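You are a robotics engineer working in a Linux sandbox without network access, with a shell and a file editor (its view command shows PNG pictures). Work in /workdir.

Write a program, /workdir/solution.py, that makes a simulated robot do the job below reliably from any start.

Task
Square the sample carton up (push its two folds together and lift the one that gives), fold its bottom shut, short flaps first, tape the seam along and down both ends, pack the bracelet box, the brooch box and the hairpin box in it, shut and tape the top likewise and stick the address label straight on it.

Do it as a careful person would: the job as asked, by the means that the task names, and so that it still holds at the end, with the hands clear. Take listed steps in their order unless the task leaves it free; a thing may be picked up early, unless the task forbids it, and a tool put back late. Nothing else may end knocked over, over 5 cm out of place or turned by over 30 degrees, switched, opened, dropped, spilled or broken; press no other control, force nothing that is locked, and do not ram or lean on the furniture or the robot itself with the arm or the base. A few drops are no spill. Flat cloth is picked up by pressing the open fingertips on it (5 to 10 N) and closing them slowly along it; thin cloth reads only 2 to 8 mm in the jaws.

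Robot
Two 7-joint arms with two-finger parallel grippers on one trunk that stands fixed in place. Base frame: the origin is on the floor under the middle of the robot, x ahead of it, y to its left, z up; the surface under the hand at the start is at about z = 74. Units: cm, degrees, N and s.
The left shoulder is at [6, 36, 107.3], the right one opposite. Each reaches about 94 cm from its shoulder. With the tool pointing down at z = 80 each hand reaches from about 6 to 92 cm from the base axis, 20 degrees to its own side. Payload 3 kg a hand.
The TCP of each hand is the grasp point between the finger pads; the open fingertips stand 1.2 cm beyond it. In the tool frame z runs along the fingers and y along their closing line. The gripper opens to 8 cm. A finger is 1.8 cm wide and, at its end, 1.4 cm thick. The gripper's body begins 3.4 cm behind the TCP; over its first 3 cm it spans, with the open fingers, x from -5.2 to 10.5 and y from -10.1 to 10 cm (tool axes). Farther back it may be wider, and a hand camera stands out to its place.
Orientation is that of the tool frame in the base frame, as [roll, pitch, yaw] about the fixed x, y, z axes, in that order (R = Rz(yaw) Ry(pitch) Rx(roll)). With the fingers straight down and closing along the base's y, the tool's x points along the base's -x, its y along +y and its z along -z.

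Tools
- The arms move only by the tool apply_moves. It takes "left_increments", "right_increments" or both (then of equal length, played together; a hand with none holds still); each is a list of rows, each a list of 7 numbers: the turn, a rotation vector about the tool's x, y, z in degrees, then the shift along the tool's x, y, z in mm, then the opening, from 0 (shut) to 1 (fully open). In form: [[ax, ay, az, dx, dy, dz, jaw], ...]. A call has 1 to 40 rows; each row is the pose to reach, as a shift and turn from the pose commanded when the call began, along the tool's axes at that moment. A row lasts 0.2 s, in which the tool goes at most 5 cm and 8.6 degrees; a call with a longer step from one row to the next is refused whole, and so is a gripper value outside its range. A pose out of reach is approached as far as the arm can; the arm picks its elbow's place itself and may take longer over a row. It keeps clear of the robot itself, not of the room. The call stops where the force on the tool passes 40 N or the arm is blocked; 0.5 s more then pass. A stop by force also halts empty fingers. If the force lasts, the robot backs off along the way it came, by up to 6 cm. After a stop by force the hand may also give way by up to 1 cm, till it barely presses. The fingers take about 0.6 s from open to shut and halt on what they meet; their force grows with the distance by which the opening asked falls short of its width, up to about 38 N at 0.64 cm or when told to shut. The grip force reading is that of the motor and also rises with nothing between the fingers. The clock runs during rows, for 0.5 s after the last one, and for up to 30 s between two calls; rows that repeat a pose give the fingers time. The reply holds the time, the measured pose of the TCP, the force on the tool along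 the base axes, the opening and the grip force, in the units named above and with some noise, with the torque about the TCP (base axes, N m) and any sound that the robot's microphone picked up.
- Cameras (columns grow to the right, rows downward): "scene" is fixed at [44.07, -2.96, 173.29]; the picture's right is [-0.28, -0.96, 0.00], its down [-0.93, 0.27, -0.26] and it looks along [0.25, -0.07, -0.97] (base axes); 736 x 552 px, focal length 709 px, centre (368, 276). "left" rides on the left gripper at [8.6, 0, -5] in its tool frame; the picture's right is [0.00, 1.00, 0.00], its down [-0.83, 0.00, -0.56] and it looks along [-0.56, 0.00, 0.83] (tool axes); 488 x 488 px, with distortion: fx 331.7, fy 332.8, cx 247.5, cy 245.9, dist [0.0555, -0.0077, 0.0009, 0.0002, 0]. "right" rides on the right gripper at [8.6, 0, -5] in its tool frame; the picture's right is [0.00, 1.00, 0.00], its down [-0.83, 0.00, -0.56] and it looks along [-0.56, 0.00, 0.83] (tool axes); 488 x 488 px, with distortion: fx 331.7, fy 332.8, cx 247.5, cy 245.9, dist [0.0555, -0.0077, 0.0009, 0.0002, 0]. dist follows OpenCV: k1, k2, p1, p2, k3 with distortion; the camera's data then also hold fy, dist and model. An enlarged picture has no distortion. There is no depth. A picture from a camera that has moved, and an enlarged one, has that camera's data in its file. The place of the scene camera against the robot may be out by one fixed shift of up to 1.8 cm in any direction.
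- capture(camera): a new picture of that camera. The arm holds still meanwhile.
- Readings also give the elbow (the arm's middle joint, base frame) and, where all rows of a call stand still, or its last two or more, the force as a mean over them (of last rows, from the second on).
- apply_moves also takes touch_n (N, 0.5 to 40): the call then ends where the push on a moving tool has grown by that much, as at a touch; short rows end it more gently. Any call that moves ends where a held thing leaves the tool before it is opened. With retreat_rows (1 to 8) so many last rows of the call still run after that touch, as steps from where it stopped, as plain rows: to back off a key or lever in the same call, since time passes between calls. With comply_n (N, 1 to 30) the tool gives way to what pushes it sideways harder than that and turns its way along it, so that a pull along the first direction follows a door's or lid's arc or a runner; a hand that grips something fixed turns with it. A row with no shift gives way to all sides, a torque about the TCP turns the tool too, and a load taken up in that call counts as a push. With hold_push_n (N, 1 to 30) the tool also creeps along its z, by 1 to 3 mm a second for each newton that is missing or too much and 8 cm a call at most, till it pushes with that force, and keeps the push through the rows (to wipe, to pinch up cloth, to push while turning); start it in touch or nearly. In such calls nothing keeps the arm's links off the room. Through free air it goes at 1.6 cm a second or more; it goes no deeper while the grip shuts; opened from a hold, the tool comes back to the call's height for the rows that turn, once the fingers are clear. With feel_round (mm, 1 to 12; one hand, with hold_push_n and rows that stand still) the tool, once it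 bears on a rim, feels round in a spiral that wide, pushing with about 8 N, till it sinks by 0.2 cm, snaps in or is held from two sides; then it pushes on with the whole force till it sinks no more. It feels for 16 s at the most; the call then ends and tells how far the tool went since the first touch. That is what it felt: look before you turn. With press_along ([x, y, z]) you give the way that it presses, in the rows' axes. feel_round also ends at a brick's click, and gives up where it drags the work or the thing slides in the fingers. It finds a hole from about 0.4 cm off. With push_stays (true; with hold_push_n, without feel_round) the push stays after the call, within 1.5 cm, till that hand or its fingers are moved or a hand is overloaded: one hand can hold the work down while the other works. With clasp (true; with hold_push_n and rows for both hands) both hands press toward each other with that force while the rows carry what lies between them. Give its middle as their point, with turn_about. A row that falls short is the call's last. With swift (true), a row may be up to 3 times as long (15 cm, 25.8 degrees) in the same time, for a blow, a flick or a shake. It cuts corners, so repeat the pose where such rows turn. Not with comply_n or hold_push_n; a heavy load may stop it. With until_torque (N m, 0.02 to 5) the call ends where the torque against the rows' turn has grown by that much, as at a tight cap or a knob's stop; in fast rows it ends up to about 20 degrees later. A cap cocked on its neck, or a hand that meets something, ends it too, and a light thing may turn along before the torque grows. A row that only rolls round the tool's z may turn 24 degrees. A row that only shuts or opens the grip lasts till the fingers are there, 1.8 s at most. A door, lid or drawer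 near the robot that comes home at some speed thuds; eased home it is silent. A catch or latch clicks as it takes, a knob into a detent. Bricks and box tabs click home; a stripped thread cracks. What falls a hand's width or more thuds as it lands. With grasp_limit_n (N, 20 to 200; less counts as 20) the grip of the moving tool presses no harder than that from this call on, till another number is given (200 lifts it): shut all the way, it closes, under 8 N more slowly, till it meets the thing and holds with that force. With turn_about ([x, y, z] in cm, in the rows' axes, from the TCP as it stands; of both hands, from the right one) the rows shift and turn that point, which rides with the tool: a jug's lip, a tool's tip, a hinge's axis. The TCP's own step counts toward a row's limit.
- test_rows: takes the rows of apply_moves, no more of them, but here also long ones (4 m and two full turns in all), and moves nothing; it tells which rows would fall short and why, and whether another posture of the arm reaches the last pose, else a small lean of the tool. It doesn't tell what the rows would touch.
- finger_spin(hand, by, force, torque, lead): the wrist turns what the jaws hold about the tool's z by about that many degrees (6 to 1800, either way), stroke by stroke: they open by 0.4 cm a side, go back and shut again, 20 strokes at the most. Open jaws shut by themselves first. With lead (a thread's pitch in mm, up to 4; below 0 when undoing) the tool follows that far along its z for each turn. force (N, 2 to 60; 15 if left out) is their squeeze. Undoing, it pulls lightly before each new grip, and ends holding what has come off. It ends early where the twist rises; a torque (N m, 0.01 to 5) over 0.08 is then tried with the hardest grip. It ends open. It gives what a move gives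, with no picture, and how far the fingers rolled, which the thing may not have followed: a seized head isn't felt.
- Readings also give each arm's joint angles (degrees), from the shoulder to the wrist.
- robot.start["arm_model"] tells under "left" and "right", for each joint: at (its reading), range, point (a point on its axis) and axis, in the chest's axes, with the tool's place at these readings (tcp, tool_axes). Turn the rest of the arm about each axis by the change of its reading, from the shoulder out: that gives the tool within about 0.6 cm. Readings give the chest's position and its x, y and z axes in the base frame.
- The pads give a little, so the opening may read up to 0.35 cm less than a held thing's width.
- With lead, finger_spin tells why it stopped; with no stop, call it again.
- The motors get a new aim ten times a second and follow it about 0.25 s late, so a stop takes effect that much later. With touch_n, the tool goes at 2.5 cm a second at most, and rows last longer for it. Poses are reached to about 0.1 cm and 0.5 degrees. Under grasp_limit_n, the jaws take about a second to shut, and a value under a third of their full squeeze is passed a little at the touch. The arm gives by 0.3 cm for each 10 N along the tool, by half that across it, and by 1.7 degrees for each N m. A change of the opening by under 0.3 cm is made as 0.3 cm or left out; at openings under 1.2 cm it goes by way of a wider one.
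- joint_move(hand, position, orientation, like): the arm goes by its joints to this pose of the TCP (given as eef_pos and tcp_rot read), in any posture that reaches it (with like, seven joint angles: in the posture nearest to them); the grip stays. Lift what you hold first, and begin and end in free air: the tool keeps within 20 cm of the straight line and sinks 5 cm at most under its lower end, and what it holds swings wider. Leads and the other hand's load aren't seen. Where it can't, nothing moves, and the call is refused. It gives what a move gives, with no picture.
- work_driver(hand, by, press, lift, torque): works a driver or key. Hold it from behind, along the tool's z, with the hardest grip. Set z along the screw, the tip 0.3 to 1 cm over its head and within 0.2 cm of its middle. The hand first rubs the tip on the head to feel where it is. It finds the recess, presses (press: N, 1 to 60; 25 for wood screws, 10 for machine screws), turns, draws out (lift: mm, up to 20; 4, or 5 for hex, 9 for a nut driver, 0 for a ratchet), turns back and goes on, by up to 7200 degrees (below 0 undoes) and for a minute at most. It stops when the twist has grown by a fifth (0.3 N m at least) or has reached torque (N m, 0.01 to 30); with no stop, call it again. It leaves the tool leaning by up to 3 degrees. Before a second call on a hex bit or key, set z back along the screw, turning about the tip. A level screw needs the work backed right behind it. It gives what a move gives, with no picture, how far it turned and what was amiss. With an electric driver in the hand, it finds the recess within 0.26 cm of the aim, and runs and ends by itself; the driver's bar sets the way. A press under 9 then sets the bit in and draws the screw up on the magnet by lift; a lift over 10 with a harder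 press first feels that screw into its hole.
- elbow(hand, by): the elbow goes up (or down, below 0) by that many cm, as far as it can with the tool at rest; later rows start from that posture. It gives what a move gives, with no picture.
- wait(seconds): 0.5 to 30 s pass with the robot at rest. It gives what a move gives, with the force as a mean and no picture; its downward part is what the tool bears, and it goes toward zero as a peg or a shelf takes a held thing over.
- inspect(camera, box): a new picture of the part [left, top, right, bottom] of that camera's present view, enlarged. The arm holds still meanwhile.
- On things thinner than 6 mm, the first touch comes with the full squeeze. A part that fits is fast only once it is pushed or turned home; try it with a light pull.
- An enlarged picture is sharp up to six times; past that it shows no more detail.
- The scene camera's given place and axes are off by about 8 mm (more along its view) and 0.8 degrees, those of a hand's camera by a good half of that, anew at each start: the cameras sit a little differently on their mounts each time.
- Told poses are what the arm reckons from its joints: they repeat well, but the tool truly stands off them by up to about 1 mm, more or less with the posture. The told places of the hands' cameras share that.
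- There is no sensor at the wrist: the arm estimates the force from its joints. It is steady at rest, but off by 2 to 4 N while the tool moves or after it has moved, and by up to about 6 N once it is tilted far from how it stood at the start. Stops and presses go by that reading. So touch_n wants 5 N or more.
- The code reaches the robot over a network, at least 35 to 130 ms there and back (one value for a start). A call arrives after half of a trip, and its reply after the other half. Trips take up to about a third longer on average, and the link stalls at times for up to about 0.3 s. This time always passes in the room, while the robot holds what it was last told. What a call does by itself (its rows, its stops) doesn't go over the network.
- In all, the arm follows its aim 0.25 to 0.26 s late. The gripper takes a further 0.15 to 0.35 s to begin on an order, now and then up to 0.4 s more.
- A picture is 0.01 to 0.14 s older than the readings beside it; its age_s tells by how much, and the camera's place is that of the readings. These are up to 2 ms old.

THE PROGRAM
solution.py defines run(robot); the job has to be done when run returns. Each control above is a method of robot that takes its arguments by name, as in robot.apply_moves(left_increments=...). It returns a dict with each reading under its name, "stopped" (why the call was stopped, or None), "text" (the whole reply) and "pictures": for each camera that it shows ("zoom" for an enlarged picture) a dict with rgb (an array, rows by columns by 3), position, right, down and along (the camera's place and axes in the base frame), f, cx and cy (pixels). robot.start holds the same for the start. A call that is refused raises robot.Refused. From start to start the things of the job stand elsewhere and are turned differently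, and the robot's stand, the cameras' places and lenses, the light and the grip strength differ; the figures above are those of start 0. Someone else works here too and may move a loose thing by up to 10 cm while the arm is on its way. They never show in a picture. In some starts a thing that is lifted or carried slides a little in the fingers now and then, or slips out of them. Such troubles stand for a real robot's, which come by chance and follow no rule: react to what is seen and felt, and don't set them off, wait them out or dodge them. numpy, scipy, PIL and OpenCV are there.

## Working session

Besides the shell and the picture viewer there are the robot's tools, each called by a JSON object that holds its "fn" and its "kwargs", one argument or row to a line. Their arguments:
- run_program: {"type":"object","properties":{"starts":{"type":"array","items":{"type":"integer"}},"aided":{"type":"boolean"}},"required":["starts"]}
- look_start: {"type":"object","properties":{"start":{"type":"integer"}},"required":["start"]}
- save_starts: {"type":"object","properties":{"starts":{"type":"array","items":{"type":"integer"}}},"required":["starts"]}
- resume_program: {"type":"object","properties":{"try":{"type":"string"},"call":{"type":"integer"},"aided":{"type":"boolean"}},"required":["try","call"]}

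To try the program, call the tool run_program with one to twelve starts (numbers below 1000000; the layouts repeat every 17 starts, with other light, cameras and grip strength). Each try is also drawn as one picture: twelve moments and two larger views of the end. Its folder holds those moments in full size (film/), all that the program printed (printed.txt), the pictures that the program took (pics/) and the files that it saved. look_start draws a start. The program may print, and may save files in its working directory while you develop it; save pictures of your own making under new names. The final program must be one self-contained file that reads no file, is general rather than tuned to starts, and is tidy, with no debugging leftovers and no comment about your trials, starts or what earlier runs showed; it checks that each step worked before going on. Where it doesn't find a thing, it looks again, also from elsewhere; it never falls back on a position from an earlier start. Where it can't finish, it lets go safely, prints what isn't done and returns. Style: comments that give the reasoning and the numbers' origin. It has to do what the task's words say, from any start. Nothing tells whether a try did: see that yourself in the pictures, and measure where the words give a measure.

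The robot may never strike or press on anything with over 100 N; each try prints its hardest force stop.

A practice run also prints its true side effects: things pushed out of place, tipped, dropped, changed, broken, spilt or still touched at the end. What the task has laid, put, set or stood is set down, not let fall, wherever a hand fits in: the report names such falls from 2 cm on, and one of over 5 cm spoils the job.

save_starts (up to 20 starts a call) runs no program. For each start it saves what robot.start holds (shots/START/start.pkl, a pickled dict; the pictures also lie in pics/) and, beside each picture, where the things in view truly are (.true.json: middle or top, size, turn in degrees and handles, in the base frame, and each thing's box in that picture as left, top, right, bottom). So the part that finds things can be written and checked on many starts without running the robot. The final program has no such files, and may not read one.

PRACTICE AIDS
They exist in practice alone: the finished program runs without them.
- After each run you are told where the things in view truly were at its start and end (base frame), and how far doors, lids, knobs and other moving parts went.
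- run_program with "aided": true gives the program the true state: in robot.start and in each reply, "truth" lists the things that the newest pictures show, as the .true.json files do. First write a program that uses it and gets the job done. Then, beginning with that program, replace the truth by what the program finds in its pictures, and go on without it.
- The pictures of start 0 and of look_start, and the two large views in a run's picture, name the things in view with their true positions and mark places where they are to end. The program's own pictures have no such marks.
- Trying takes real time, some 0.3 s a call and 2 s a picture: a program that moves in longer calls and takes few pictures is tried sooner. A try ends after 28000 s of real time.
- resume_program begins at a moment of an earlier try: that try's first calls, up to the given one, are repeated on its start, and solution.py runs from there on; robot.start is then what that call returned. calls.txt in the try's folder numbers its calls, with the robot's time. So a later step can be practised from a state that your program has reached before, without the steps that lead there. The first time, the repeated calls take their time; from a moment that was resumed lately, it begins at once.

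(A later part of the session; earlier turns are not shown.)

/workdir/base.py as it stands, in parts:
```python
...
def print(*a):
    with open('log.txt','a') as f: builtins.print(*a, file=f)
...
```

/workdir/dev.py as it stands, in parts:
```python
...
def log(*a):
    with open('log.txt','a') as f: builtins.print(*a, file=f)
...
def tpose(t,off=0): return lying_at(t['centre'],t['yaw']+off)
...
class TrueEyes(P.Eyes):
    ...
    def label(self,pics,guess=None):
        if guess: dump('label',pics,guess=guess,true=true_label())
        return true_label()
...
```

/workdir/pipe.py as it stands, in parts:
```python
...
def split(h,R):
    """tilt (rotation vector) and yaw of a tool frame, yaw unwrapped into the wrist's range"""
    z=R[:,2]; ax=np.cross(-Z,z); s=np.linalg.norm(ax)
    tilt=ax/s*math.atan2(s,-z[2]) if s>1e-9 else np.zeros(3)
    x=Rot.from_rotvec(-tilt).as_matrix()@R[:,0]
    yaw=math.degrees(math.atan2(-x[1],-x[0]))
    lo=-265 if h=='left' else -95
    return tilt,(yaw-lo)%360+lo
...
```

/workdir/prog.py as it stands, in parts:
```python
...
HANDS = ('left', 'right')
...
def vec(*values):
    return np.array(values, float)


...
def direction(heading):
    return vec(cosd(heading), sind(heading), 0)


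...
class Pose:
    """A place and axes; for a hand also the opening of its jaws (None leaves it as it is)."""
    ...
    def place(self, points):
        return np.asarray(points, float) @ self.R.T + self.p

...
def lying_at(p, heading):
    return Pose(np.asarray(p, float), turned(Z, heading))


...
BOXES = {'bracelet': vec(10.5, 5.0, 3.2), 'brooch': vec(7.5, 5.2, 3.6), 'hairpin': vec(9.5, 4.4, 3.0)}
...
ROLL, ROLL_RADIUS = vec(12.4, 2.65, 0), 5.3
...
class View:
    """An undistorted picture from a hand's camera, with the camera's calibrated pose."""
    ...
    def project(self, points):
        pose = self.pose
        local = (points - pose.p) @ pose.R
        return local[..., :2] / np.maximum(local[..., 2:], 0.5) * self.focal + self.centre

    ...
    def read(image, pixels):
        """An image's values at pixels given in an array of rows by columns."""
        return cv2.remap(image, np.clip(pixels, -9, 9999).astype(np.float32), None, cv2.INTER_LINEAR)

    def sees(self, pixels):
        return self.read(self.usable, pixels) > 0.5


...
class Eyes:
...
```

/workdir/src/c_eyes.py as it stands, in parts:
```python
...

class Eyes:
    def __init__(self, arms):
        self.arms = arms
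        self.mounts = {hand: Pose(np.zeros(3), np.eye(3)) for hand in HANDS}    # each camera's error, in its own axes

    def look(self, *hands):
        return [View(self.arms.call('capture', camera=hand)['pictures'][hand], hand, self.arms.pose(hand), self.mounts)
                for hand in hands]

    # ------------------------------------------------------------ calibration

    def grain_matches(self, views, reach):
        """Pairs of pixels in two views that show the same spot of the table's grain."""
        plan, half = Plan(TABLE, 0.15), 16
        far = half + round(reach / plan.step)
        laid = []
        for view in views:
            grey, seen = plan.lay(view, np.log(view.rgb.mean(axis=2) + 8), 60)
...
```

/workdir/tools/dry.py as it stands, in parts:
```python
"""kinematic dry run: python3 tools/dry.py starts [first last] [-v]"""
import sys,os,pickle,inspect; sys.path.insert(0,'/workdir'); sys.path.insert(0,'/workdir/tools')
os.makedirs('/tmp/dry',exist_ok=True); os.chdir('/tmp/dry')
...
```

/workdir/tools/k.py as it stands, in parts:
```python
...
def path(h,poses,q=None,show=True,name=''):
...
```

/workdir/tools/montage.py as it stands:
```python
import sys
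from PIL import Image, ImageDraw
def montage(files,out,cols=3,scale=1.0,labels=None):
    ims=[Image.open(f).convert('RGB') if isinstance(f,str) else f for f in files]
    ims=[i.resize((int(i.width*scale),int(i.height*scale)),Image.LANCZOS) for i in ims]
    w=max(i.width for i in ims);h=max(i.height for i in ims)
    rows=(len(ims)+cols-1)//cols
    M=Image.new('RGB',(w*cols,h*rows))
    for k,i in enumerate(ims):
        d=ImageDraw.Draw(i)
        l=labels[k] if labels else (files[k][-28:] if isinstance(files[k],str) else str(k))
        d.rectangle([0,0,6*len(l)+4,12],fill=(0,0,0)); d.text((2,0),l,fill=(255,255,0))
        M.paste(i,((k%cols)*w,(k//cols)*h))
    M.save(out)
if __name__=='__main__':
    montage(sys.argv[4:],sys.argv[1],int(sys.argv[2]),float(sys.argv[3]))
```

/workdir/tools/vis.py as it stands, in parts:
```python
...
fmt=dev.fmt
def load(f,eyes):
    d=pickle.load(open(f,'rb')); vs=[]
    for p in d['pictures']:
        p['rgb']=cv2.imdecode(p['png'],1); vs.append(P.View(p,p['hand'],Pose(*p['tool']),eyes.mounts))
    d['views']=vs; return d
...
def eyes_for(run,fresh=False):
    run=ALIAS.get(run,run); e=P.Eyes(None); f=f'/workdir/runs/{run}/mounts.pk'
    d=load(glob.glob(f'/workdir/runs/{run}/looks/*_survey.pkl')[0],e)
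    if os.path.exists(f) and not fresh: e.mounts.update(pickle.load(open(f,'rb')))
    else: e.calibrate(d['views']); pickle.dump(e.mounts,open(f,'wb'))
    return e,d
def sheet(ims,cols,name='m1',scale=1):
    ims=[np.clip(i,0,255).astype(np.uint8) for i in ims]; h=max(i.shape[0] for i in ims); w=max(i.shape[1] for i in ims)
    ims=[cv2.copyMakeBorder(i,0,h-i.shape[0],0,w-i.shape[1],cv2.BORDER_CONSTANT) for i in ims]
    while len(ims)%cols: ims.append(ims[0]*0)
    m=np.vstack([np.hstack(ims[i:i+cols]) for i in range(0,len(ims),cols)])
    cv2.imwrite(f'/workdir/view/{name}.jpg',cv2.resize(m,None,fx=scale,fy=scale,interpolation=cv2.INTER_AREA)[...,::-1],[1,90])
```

View /workdir/view/m1.jpg

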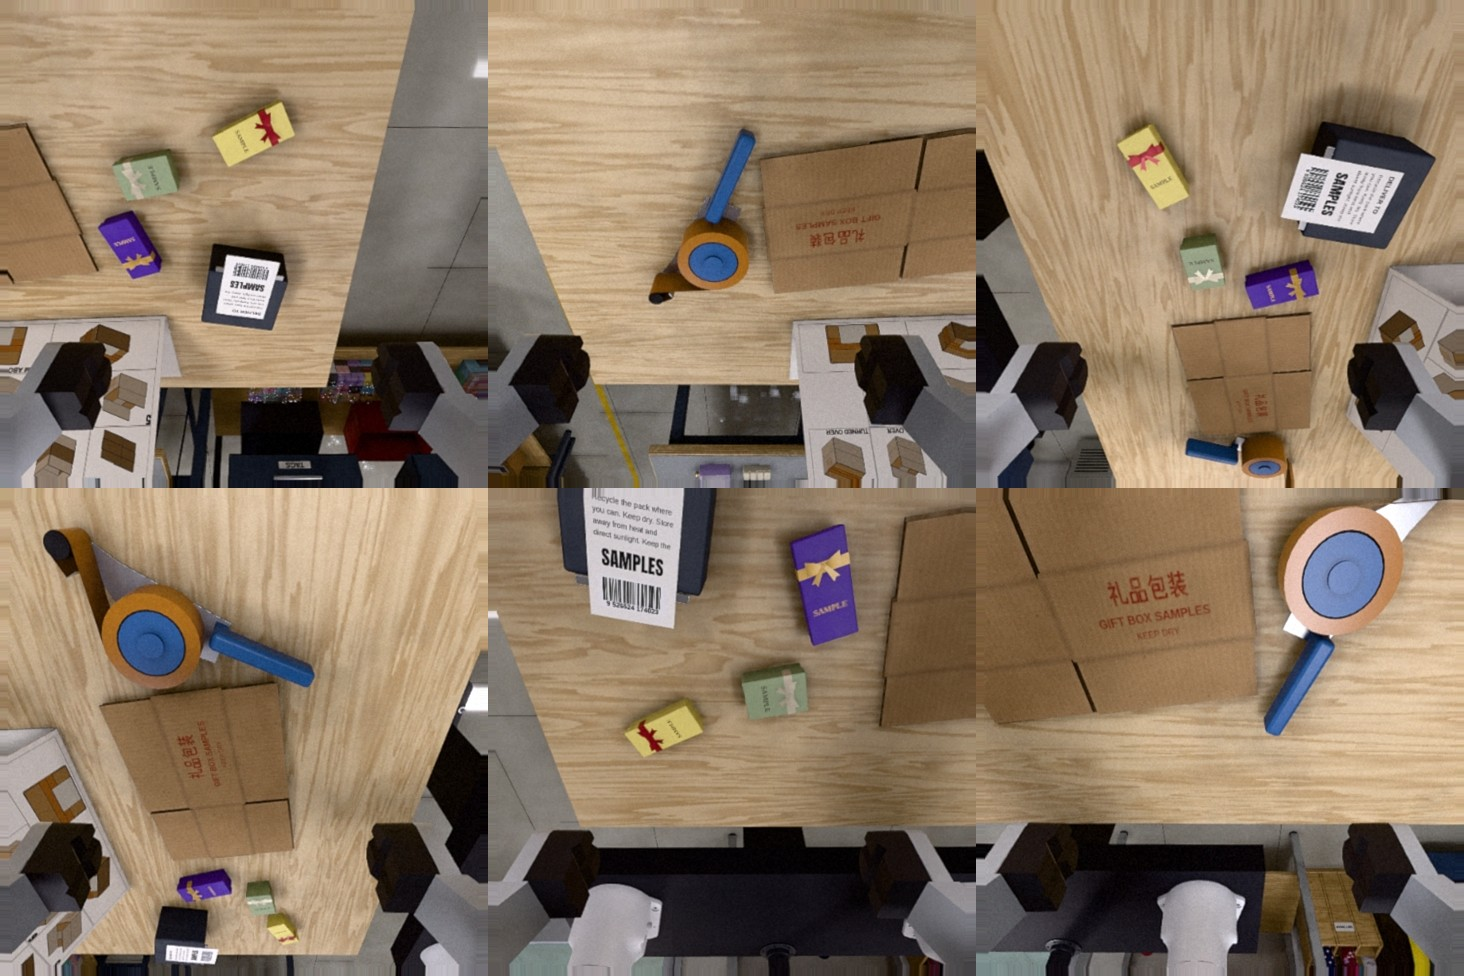

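View /workdir/view/m2.jpg

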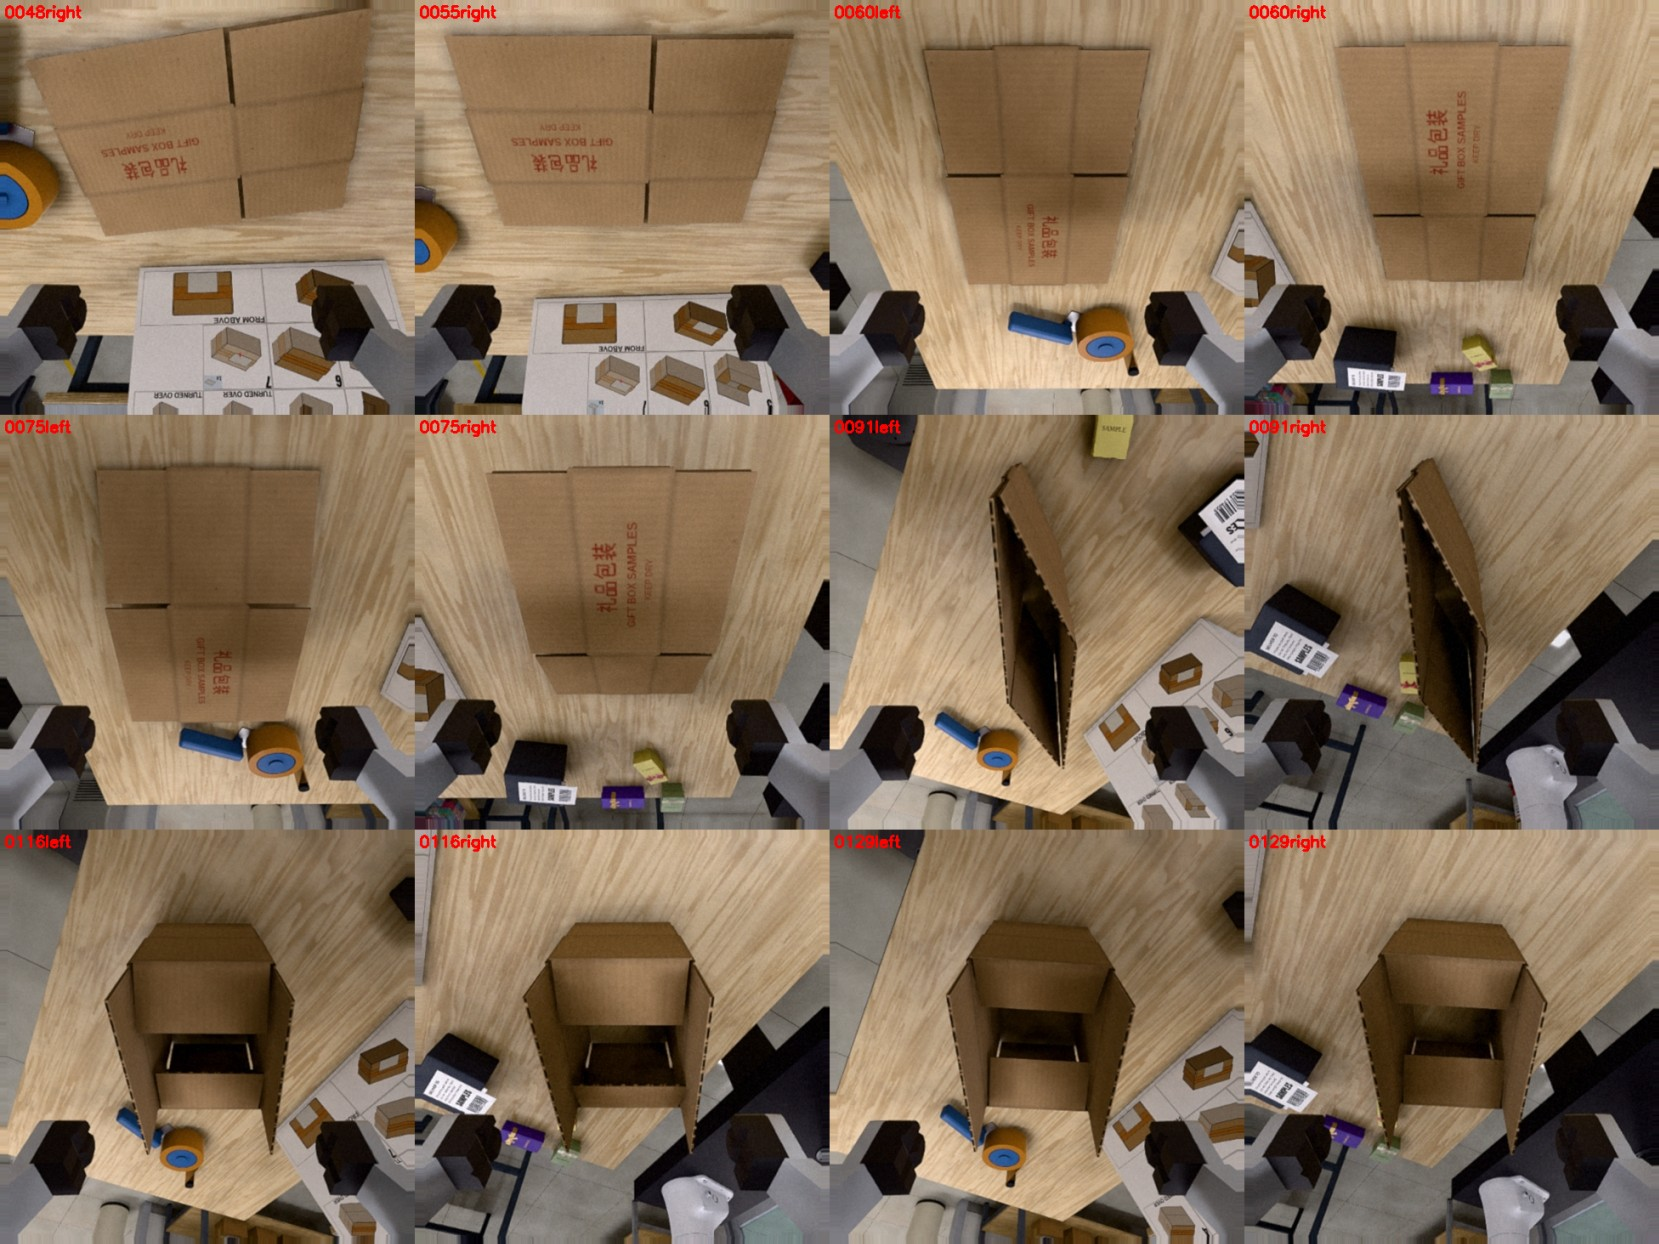

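```bash
cd /workdir && cat > exp.py <<'EOF'
import sys; sys.path.insert(0,'/workdir/tools')
from vis import *
e,d=eyes_for('074_start0')
ims=[]
for n in '0145_carton 0148_gun 0150_gun 0156_heldgun 0159_heldgun 0191_carton 0204_carton 0216_carton 0222_box 0230_carton 0236_packed 0272_carton 0278_packed 0294_carton 0310_carton 0356_carton 0361_label 0369_carton 0397_stuck'.split():
    d=load(f'runs/074_start0/looks/{n}.pkl',e); 
    for v in d['views']:
        im=v.rgb.copy(); cv2.putText(im,n+v.hand[0],(5,20),0,0.6,(255,0,0),2); ims.append(im)
print(len(ims))
sheet(ims[:15],5,'m1',0.7);sheet(ims[15:],5,'m2',0.7)
EOF
python3 exp.py
```

```text
29
```

View /workdir/view/m1.jpg

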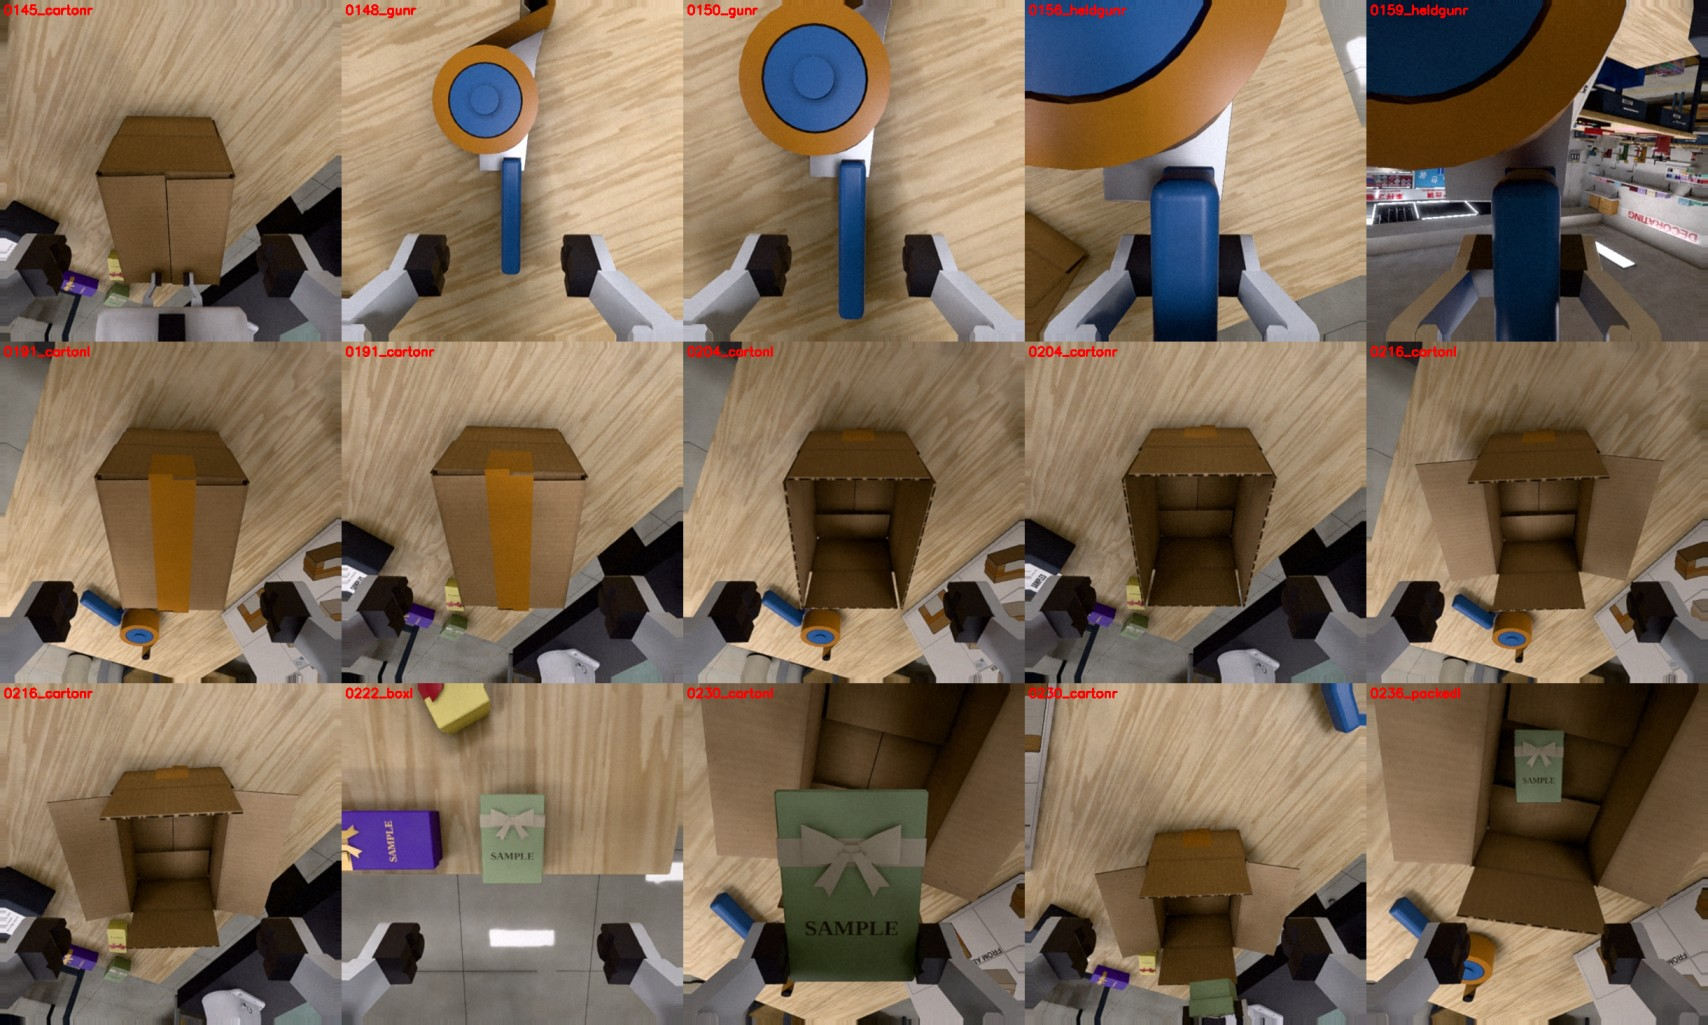

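View /workdir/view/m2.jpg

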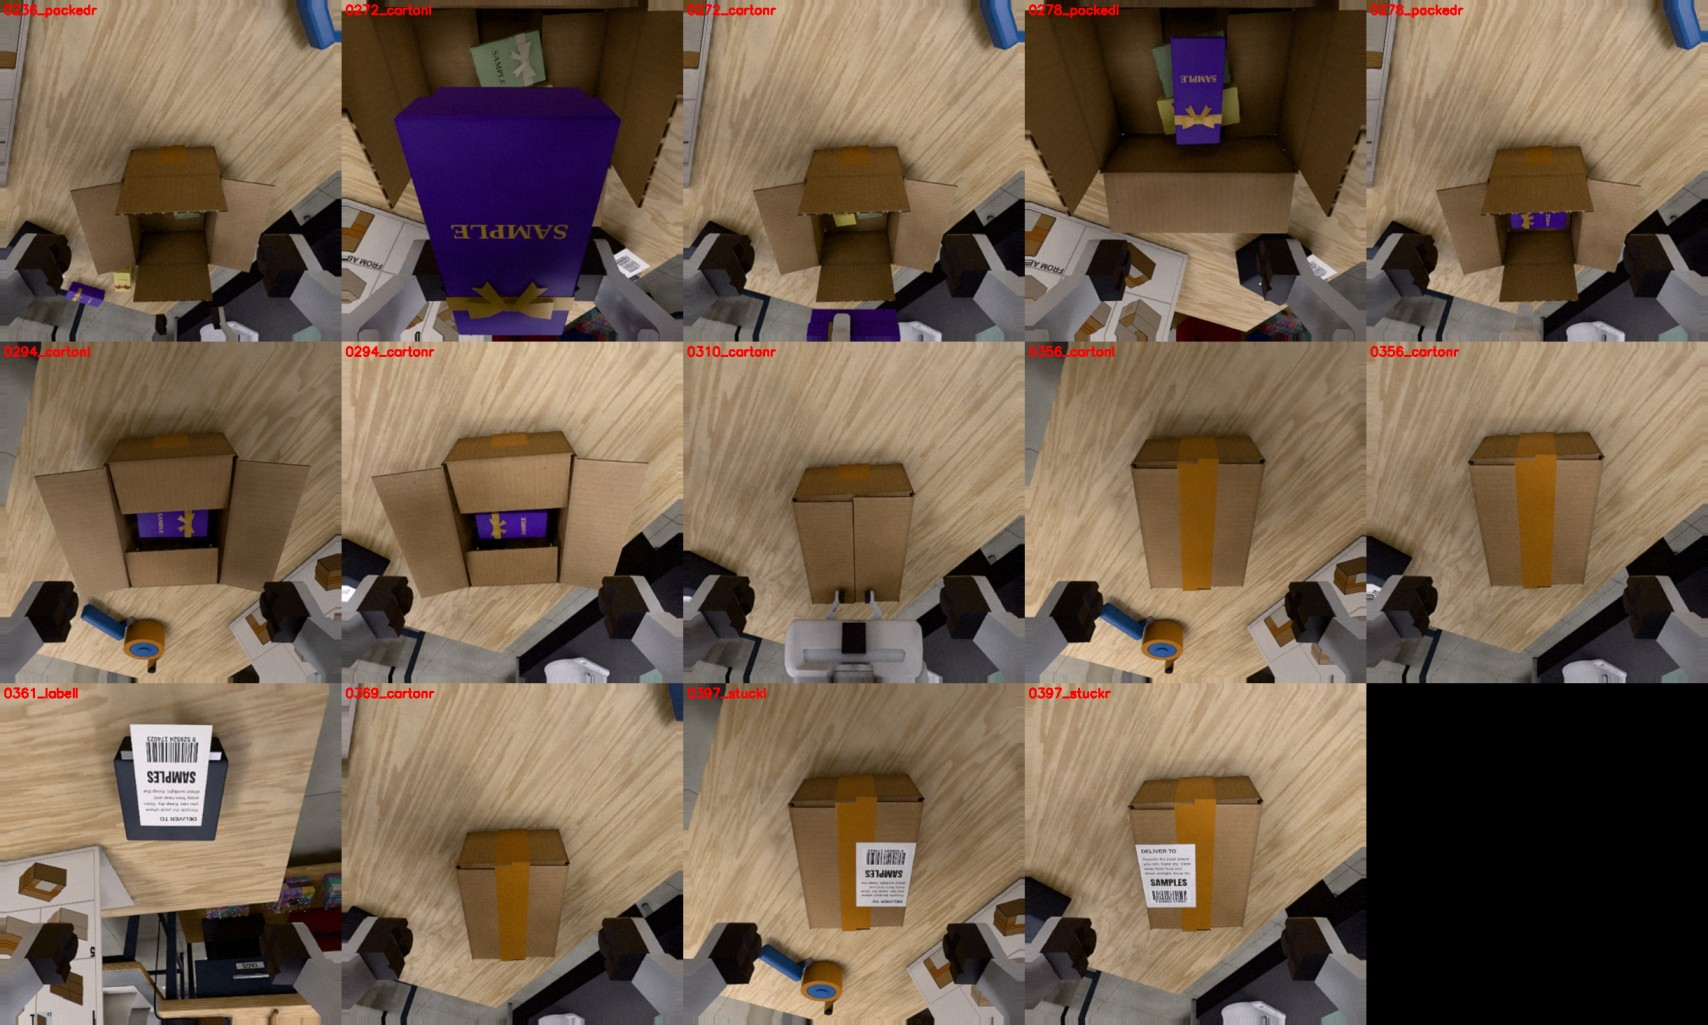

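```bash
cd /workdir && ls shots/3 shots/3/pics && python3 - <<'EOF'
import json,pickle
d=json.load(open('/workdir/shots/3/pics/000_scene.true.json'))
print(type(d)); 
for t in (d if isinstance(d,list) else d.get('things',d)): print(t)
s=pickle.load(open('/workdir/shots/3/start.pkl','rb')); print(s.keys()); print({k:v for k,v in s['pictures']['left'].items() if k!='rgb'})
EOF
python3 tools/montage.py view/m1.jpg 5 0.45 $(for i in $(seq 0 16); do echo shots/$i/pics/000_scene.png; done)
```

```text
shots/3:
pics
start.pkl

shots/3/pics:
000_left.json
000_left.png
000_left.true.json
000_right.json
000_right.png
000_right.true.json
000_scene.json
000_scene.png
000_scene.true.json
<class 'dict'>
{'name': 'sample carton', 'centre': [72.8, -31.5, 74.2], 'size': [22.0, 9.6, 0.4], 'yaw': -86.0, 'tilt': 0, 'foot_top_z': [74.0, 74.3]}
{'name': 'bracelet box', 'centre': [73.4, -12.1, 75.6], 'size': [5.0, 10.5, 3.2], 'yaw': -14.0, 'tilt': 0, 'foot_top_z': [74.0, 77.2], 'box': [198, 187, 277, 270]}
{'name': 'sample carton inside', 'top': [68.6, -31.8, 81.8], 'size': [20.8, 13.8], 'yaw': -86.0}
{'name': 'brooch box', 'centre': [63.6, -8.8, 75.8], 'size': [5.2, 7.5, 3.6], 'yaw': 126.0, 'tilt': 0, 'foot_top_z': [74.0, 77.6], 'box': [146, 240, 194, 302]}
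{'name': 'hairpin box', 'centre': [69.7, 8.7, 75.5], 'size': [4.4, 9.5, 3.0], 'yaw': -90.0, 'tilt': 0, 'foot_top_z': [74.0, 77.0], 'box': [65, 133, 139, 207]}
{'name': 'address label', 'centre': [84.8, -0.9, 81.5], 'size': [7.6, 11.4, 0.0], 'yaw': -92.0, 'tilt': 0, 'foot_top_z': [81.4, 81.6], 'box': [169, 60, 267, 148]}
{'name': 'sample carton back bottom flap', 'centre': [65.1, -47.0, 75.1], 'handles': [[62.4, -50.8, 75.1]], 'moves': 'turns', 'axis': [0.06, -1.0, 0.0], 'pivot': [68.9, -46.8, 75.1], 'now': 0.0, 'shut_open': [90.0, 0.0], 'box': [329, 361, 512, 507]}
{'name': 'sample carton front bottom flap', 'centre': [64.2, -32.1, 74.2], 'handles': [[61.0, -28.7, 74.2]], 'moves': 'turns', 'axis': [-0.06, 1.0, 0.0], 'pivot': [68.0, -31.8, 74.2], 'now': 0.0, 'shut_open': [90.0, 0.0], 'box': [231, 350, 374, 441]}
{'name': 'label feeder', 'centre': [87.4, -1.0, 77.7], 'size': [12.0, 11.8, 7.5], 'yaw': -92.0, 'tilt': 0, 'foot_top_z': [74.0, 81.5], 'box': [174, 41, 297, 165]}
{'name': 'sample carton right bottom flap', 'centre': [65.7, -50.5, 74.4], 'handles': [[62.6, -48.3, 74.4]], 'moves': 'turns', 'axis': [-0.06, 1.0, -0.03], 'pivot': [69.5, -50.3, 74.4], 'now': -0.0, 'shut_open': [90.0, 0.0]}
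{'name': 'sample carton left bottom flap', 'centre': [64.3, -28.5, 74.8], 'handles': [[61.5, -31.1, 74.9]], 'moves': 'turns', 'axis': [0.06, -1.0, 0.03], 'pivot': [68.1, -28.3, 74.8], 'now': 0.0, 'shut_open': [90.0, 0.0], 'box': [232, 301, 359, 407]}
{'name': 'sample carton back wall', 'centre': [73.7, -46.5, 75.1], 'moves': 'turns', 'axis': [-1.0, -0.06, 0.0], 'pivot': [74.4, -57.4, 74.9], 'now': 178.0, 'shut_open': [90.0, 0.0], 'box': [358, 298, 551, 453]}
{'name': 'sample carton left wall', 'centre': [72.5, -28.0, 74.8], 'moves': 'turns', 'axis': [-1.0, -0.06, 0.0], 'pivot': [73.0, -35.5, 74.9], 'now': 2.0, 'shut_open': [90.0, 0.0], 'box': [263, 246, 396, 358]}
{'name': 'sample carton back top flap', 'centre': [82.4, -45.9, 75.1], 'handles': [[85.3, -45.7, 75.1]], 'moves': 'turns', 'axis': [-0.06, 1.0, 0.0], 'pivot': [78.5, -46.2, 75.1], 'now': 0.0, 'shut_open': [90.0, 0.0], 'box': [401, 253, 575, 383]}
{'name': 'sample carton left top flap', 'centre': [80.8, -27.5, 74.8], 'handles': [[83.7, -27.3, 74.8]], 'moves': 'turns', 'axis': [-0.06, 1.0, -0.03], 'pivot': [77.0, -27.7, 74.8], 'now': 0.0, 'shut_open': [90.0, 0.0], 'box': [302, 204, 424, 299]}
{'name': 'sample carton front top flap', 'centre': [81.4, -30.9, 74.2], 'handles': [[84.4, -30.8, 74.2]], 'moves': 'turns', 'axis': [0.06, -1.0, 0.0], 'pivot': [77.6, -31.2, 74.2], 'now': 0.0, 'shut_open': [90.0, 0.0], 'box': [334, 203, 428, 299]}
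dict_keys(['stopped', 'text', 'clock', 'left_eef_pos', 'left_tcp_rot', 'left_ft_force', 'left_moment', 'left_gripper_width', 'left_grip_force', 'left_joint angles', 'left_elbow', 'right_eef_pos', 'right_tcp_rot', 'right_ft_force', 'right_moment', 'right_gripper_width', 'right_grip_force', 'right_joint angles', 'right_elbow', 'chest position', 'chest axes', 'pictures', 'arm_model'])
{'position': array([ 55.64,   3.44, 102.86]), 'right': array([6.e-04, 1.e+00, 5.e-04]), 'down': array([ 8.262e-01, -8.000e-04,  5.633e-01]), 'along': array([ 0.5633,  0.    , -0.8262]), 'f': 331.7, 'cx': 247.5, 'cy': 245.9, 'fy': 332.8, 'dist': array([ 0.0555, -0.0077,  0.0009,  0.0002,  0.    ]), 'model': 'radial', 'age_s': 0.038}
```

View /workdir/view/m1.jpg

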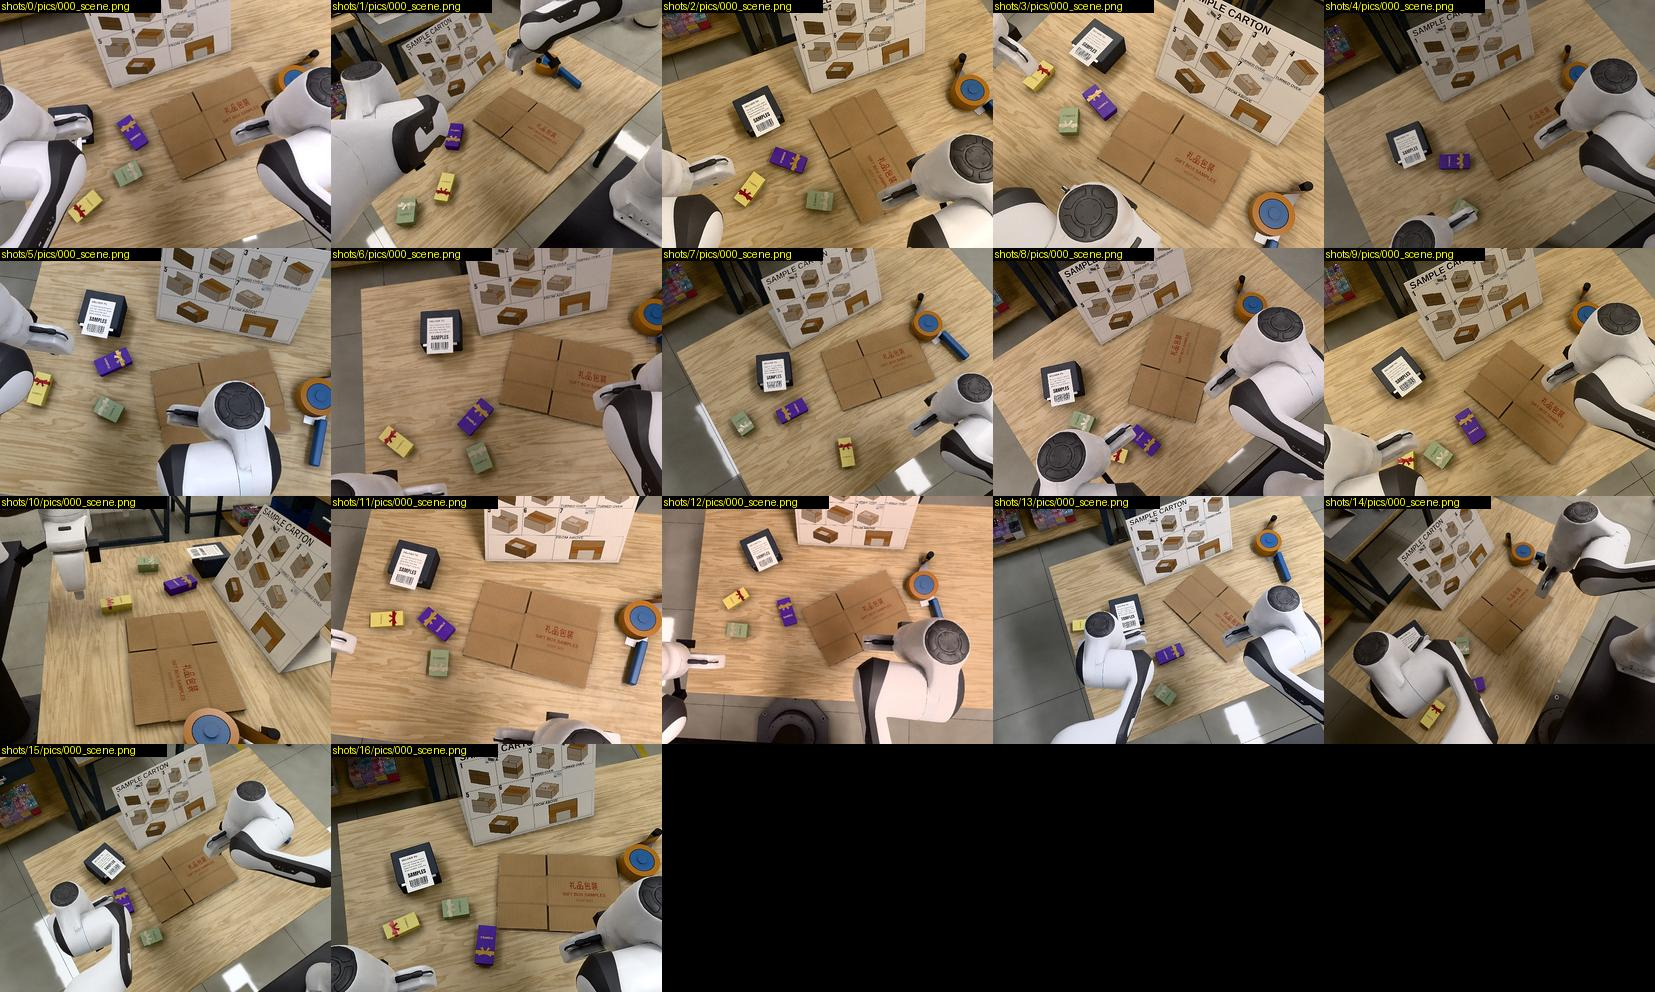

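```bash
cd /workdir && cat > exp.py <<'EOF'
import sys; sys.path.insert(0,'/workdir/tools')
from vis import *
import json,collections
S=collections.defaultdict(list)
def tint(rgb): l=np.log(rgb+8); return np.stack([l[...,0]-l[...,1],l[...,2]-l[...,1],l.mean(-1)],-1)
def gather(v,T):
    t=tint(cv2.GaussianBlur(v.rgb,(0,0),1))
    def med(pts,q=None):
        px=v.project(pts)[None]; ok=v.sees(px)[0]
        if ok.mean()<0.7 and len(pts)<300 or ok.sum()<10: return None
        x=v.read(t,px)[0][ok]
        return np.median(x,0) if q is None else np.median(x[x[:,0]>=np.percentile(x[:,0],q)],0)
    g=lambda a,b,z,n=12: np.array([(x,y,z) for x in np.linspace(-a,a,n) for y in np.linspace(-b,b,n)])
    tb=med(g(20,45,74,60)+(58,-20,0)); S['table'].append(tb)
    o={}
    for n in BOXES:
        if n+' box' in T: o[n]=med(dev.tpose(T[n+' box'],90).place(g(*(BOXES[n]/2-(.4,.4,0)))))
    if 'blue tape gun' in T:
        p=dev.tpose(T['blue tape gun'])@lying_at((-9.3,-1.7,0),0); p.p[2]=74
        o['hub']=med(p.place(g(2,2,5.4)+ROLL)); o['handle']=med(p.place(g(5,.5,4.4))); o['roll']=med(p.place([ROLL+4.5*direction(a)+5.4*Z for a in range(0,360,10)]))
    if 'address label' in T: o['label']=med(dev.tpose(T['address label'],90).place(g(5,3.4,0)))
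    if 'label feeder' in T: o['feeder']=med(dev.tpose(T['label feeder'],90).place(g(3,.4,3.75)+(0,5,0)))
    if 'sample carton' in T:
        p=dev.tpose(T['sample carton']); o['card']=med(p.place(g(10,10,.5)+(3,0,0))); o['print']=med(p.place(g(5,3,.9,17)+(15,0,0)),88)
    for k,x in o.items():
        if x is not None: S[k].append(x-tb)
for i in range(17):
    s=pickle.load(open(f'shots/{i}/start.pkl','rb')); T={}
    for c in ('scene','left','right'):
        d=json.load(open(f'shots/{i}/pics/000_{c}.true.json')); T.update({t['name']:t for t in d['things']})
    for h in HANDS:
        R=Rotation.from_euler('xyz',s[h+'_tcp_rot'],degrees=True).as_matrix()
        gather(P.View(s['pictures'][h],h,Pose(vec(*s[h+'_eef_pos']),R,8),P.Eyes(None).mounts),T)
for r in ['067_start4']+[f'074_start{i}' for i in (0,3,7,8,9,13)]:
    e,d=eyes_for(r)
    T=pickle.load(open(f'runs/{r}/looks/survey_truth.pk','rb')) if os.path.exists(f'runs/{r}/looks/survey_truth.pk') else d['truth']
    for v in d['views']: gather(v,T)
for k,x in S.items():
    x=np.array([a for a in x if a is not None]); print(k.ljust(9),len(x),*[fmt(np.percentile(x[:,j],[0,5,50,95,100]),2) for j in range(3)])
EOF
python3 exp.py
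```

```text
table     75 [0.11 0.12 0.17 0.23 0.27] [-0.47 -0.40 -0.30 -0.22 -0.18] [4.60 4.69 4.97 5.20 5.29]
bracelet  45 [0.06 0.14 0.32 0.59 0.63] [0.69 0.83 1.25 1.57 1.69] [-0.81 -0.67 -0.45 -0.25 -0.17]
label     33 [-0.16 -0.15 -0.13 -0.12 -0.12] [0.19 0.23 0.25 0.28 0.30] [0.21 0.25 0.39 0.56 0.57]
feeder    28 [-0.25 -0.22 -0.19 -0.16 -0.07] [0.18 0.31 0.37 0.41 0.42] [-1.06 -0.87 -0.69 -0.45 -0.39]
hub       21 [-1.13 -1.08 -0.68 -0.35 -0.32] [0.54 0.56 0.69 0.87 0.90] [-0.57 -0.49 -0.36 -0.06 0.07]
handle    20 [-0.89 -0.87 -0.61 -0.26 -0.26] [0.45 0.46 0.69 0.76 0.81] [-0.62 -0.49 -0.29 -0.10 -0.06]
roll      18 [0.06 0.08 0.21 0.28 0.28] [-1.12 -0.99 -0.60 0.10 0.10] [-0.57 -0.52 -0.30 0.16 0.27]
card      32 [0.01 0.01 0.08 0.11 0.12] [-0.21 -0.19 -0.12 -0.03 -0.02] [-0.45 -0.39 -0.21 -0.06 -0.05]
print     37 [0.23 0.25 0.31 0.39 0.41] [-0.43 -0.39 -0.20 -0.08 -0.07] [-0.92 -0.75 -0.51 -0.30 -0.29]
brooch    38 [-0.24 -0.23 -0.21 -0.16 -0.14] [-0.02 0.01 0.03 0.06 0.07] [-0.18 -0.09 0.01 0.13 0.19]
hairpin   41 [-0.15 -0.09 -0.07 -0.06 -0.04] [-0.38 -0.30 -0.23 -0.11 -0.10] [-0.12 0.08 0.20 0.33 0.35]
```

```bash
cd /workdir
python3 - <<'EOF'
import re
p='/workdir/src/c_eyes.py'
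s=open(p).read()
head=s[:s.index('class Eyes:')]
cal=s[s.index('    # ------------------------------------------------------------ calibration'):]
open('/workdir/view/cal.txt','w').write(cal)
EOF
cat > exp.py <<'EOF'
import sys; sys.path.insert(0,'/workdir/tools')
from vis import *
e,d=eyes_for('074_start0')
a=load('runs/074_start0/looks/0150_gun.pkl',e); b=load('runs/074_start0/looks/0156_heldgun.pkl',e)
v=d['views']
def crop(im,x,y,w=200,s=3): return cv2.resize(im[y:y+w,x:x+w],None,fx=s,fy=s,interpolation=cv2.INTER_CUBIC)
c=load('runs/074_start0/looks/0075_carton.pkl',e)
l=load('runs/074_start0/looks/0361_label.pkl',e)
sheet([crop(v[3].rgb,30,20,300,2),crop(v[5].rgb,250,0,240,2.5),crop(c['views'][0].rgb,190,288),crop(v[2].rgb,280,90),crop(l['views'][0].rgb,140,40),crop(v[2].rgb,120,110)],3,scale=0.85)
EOF
python3 exp.py
```

```text
(no output)
```

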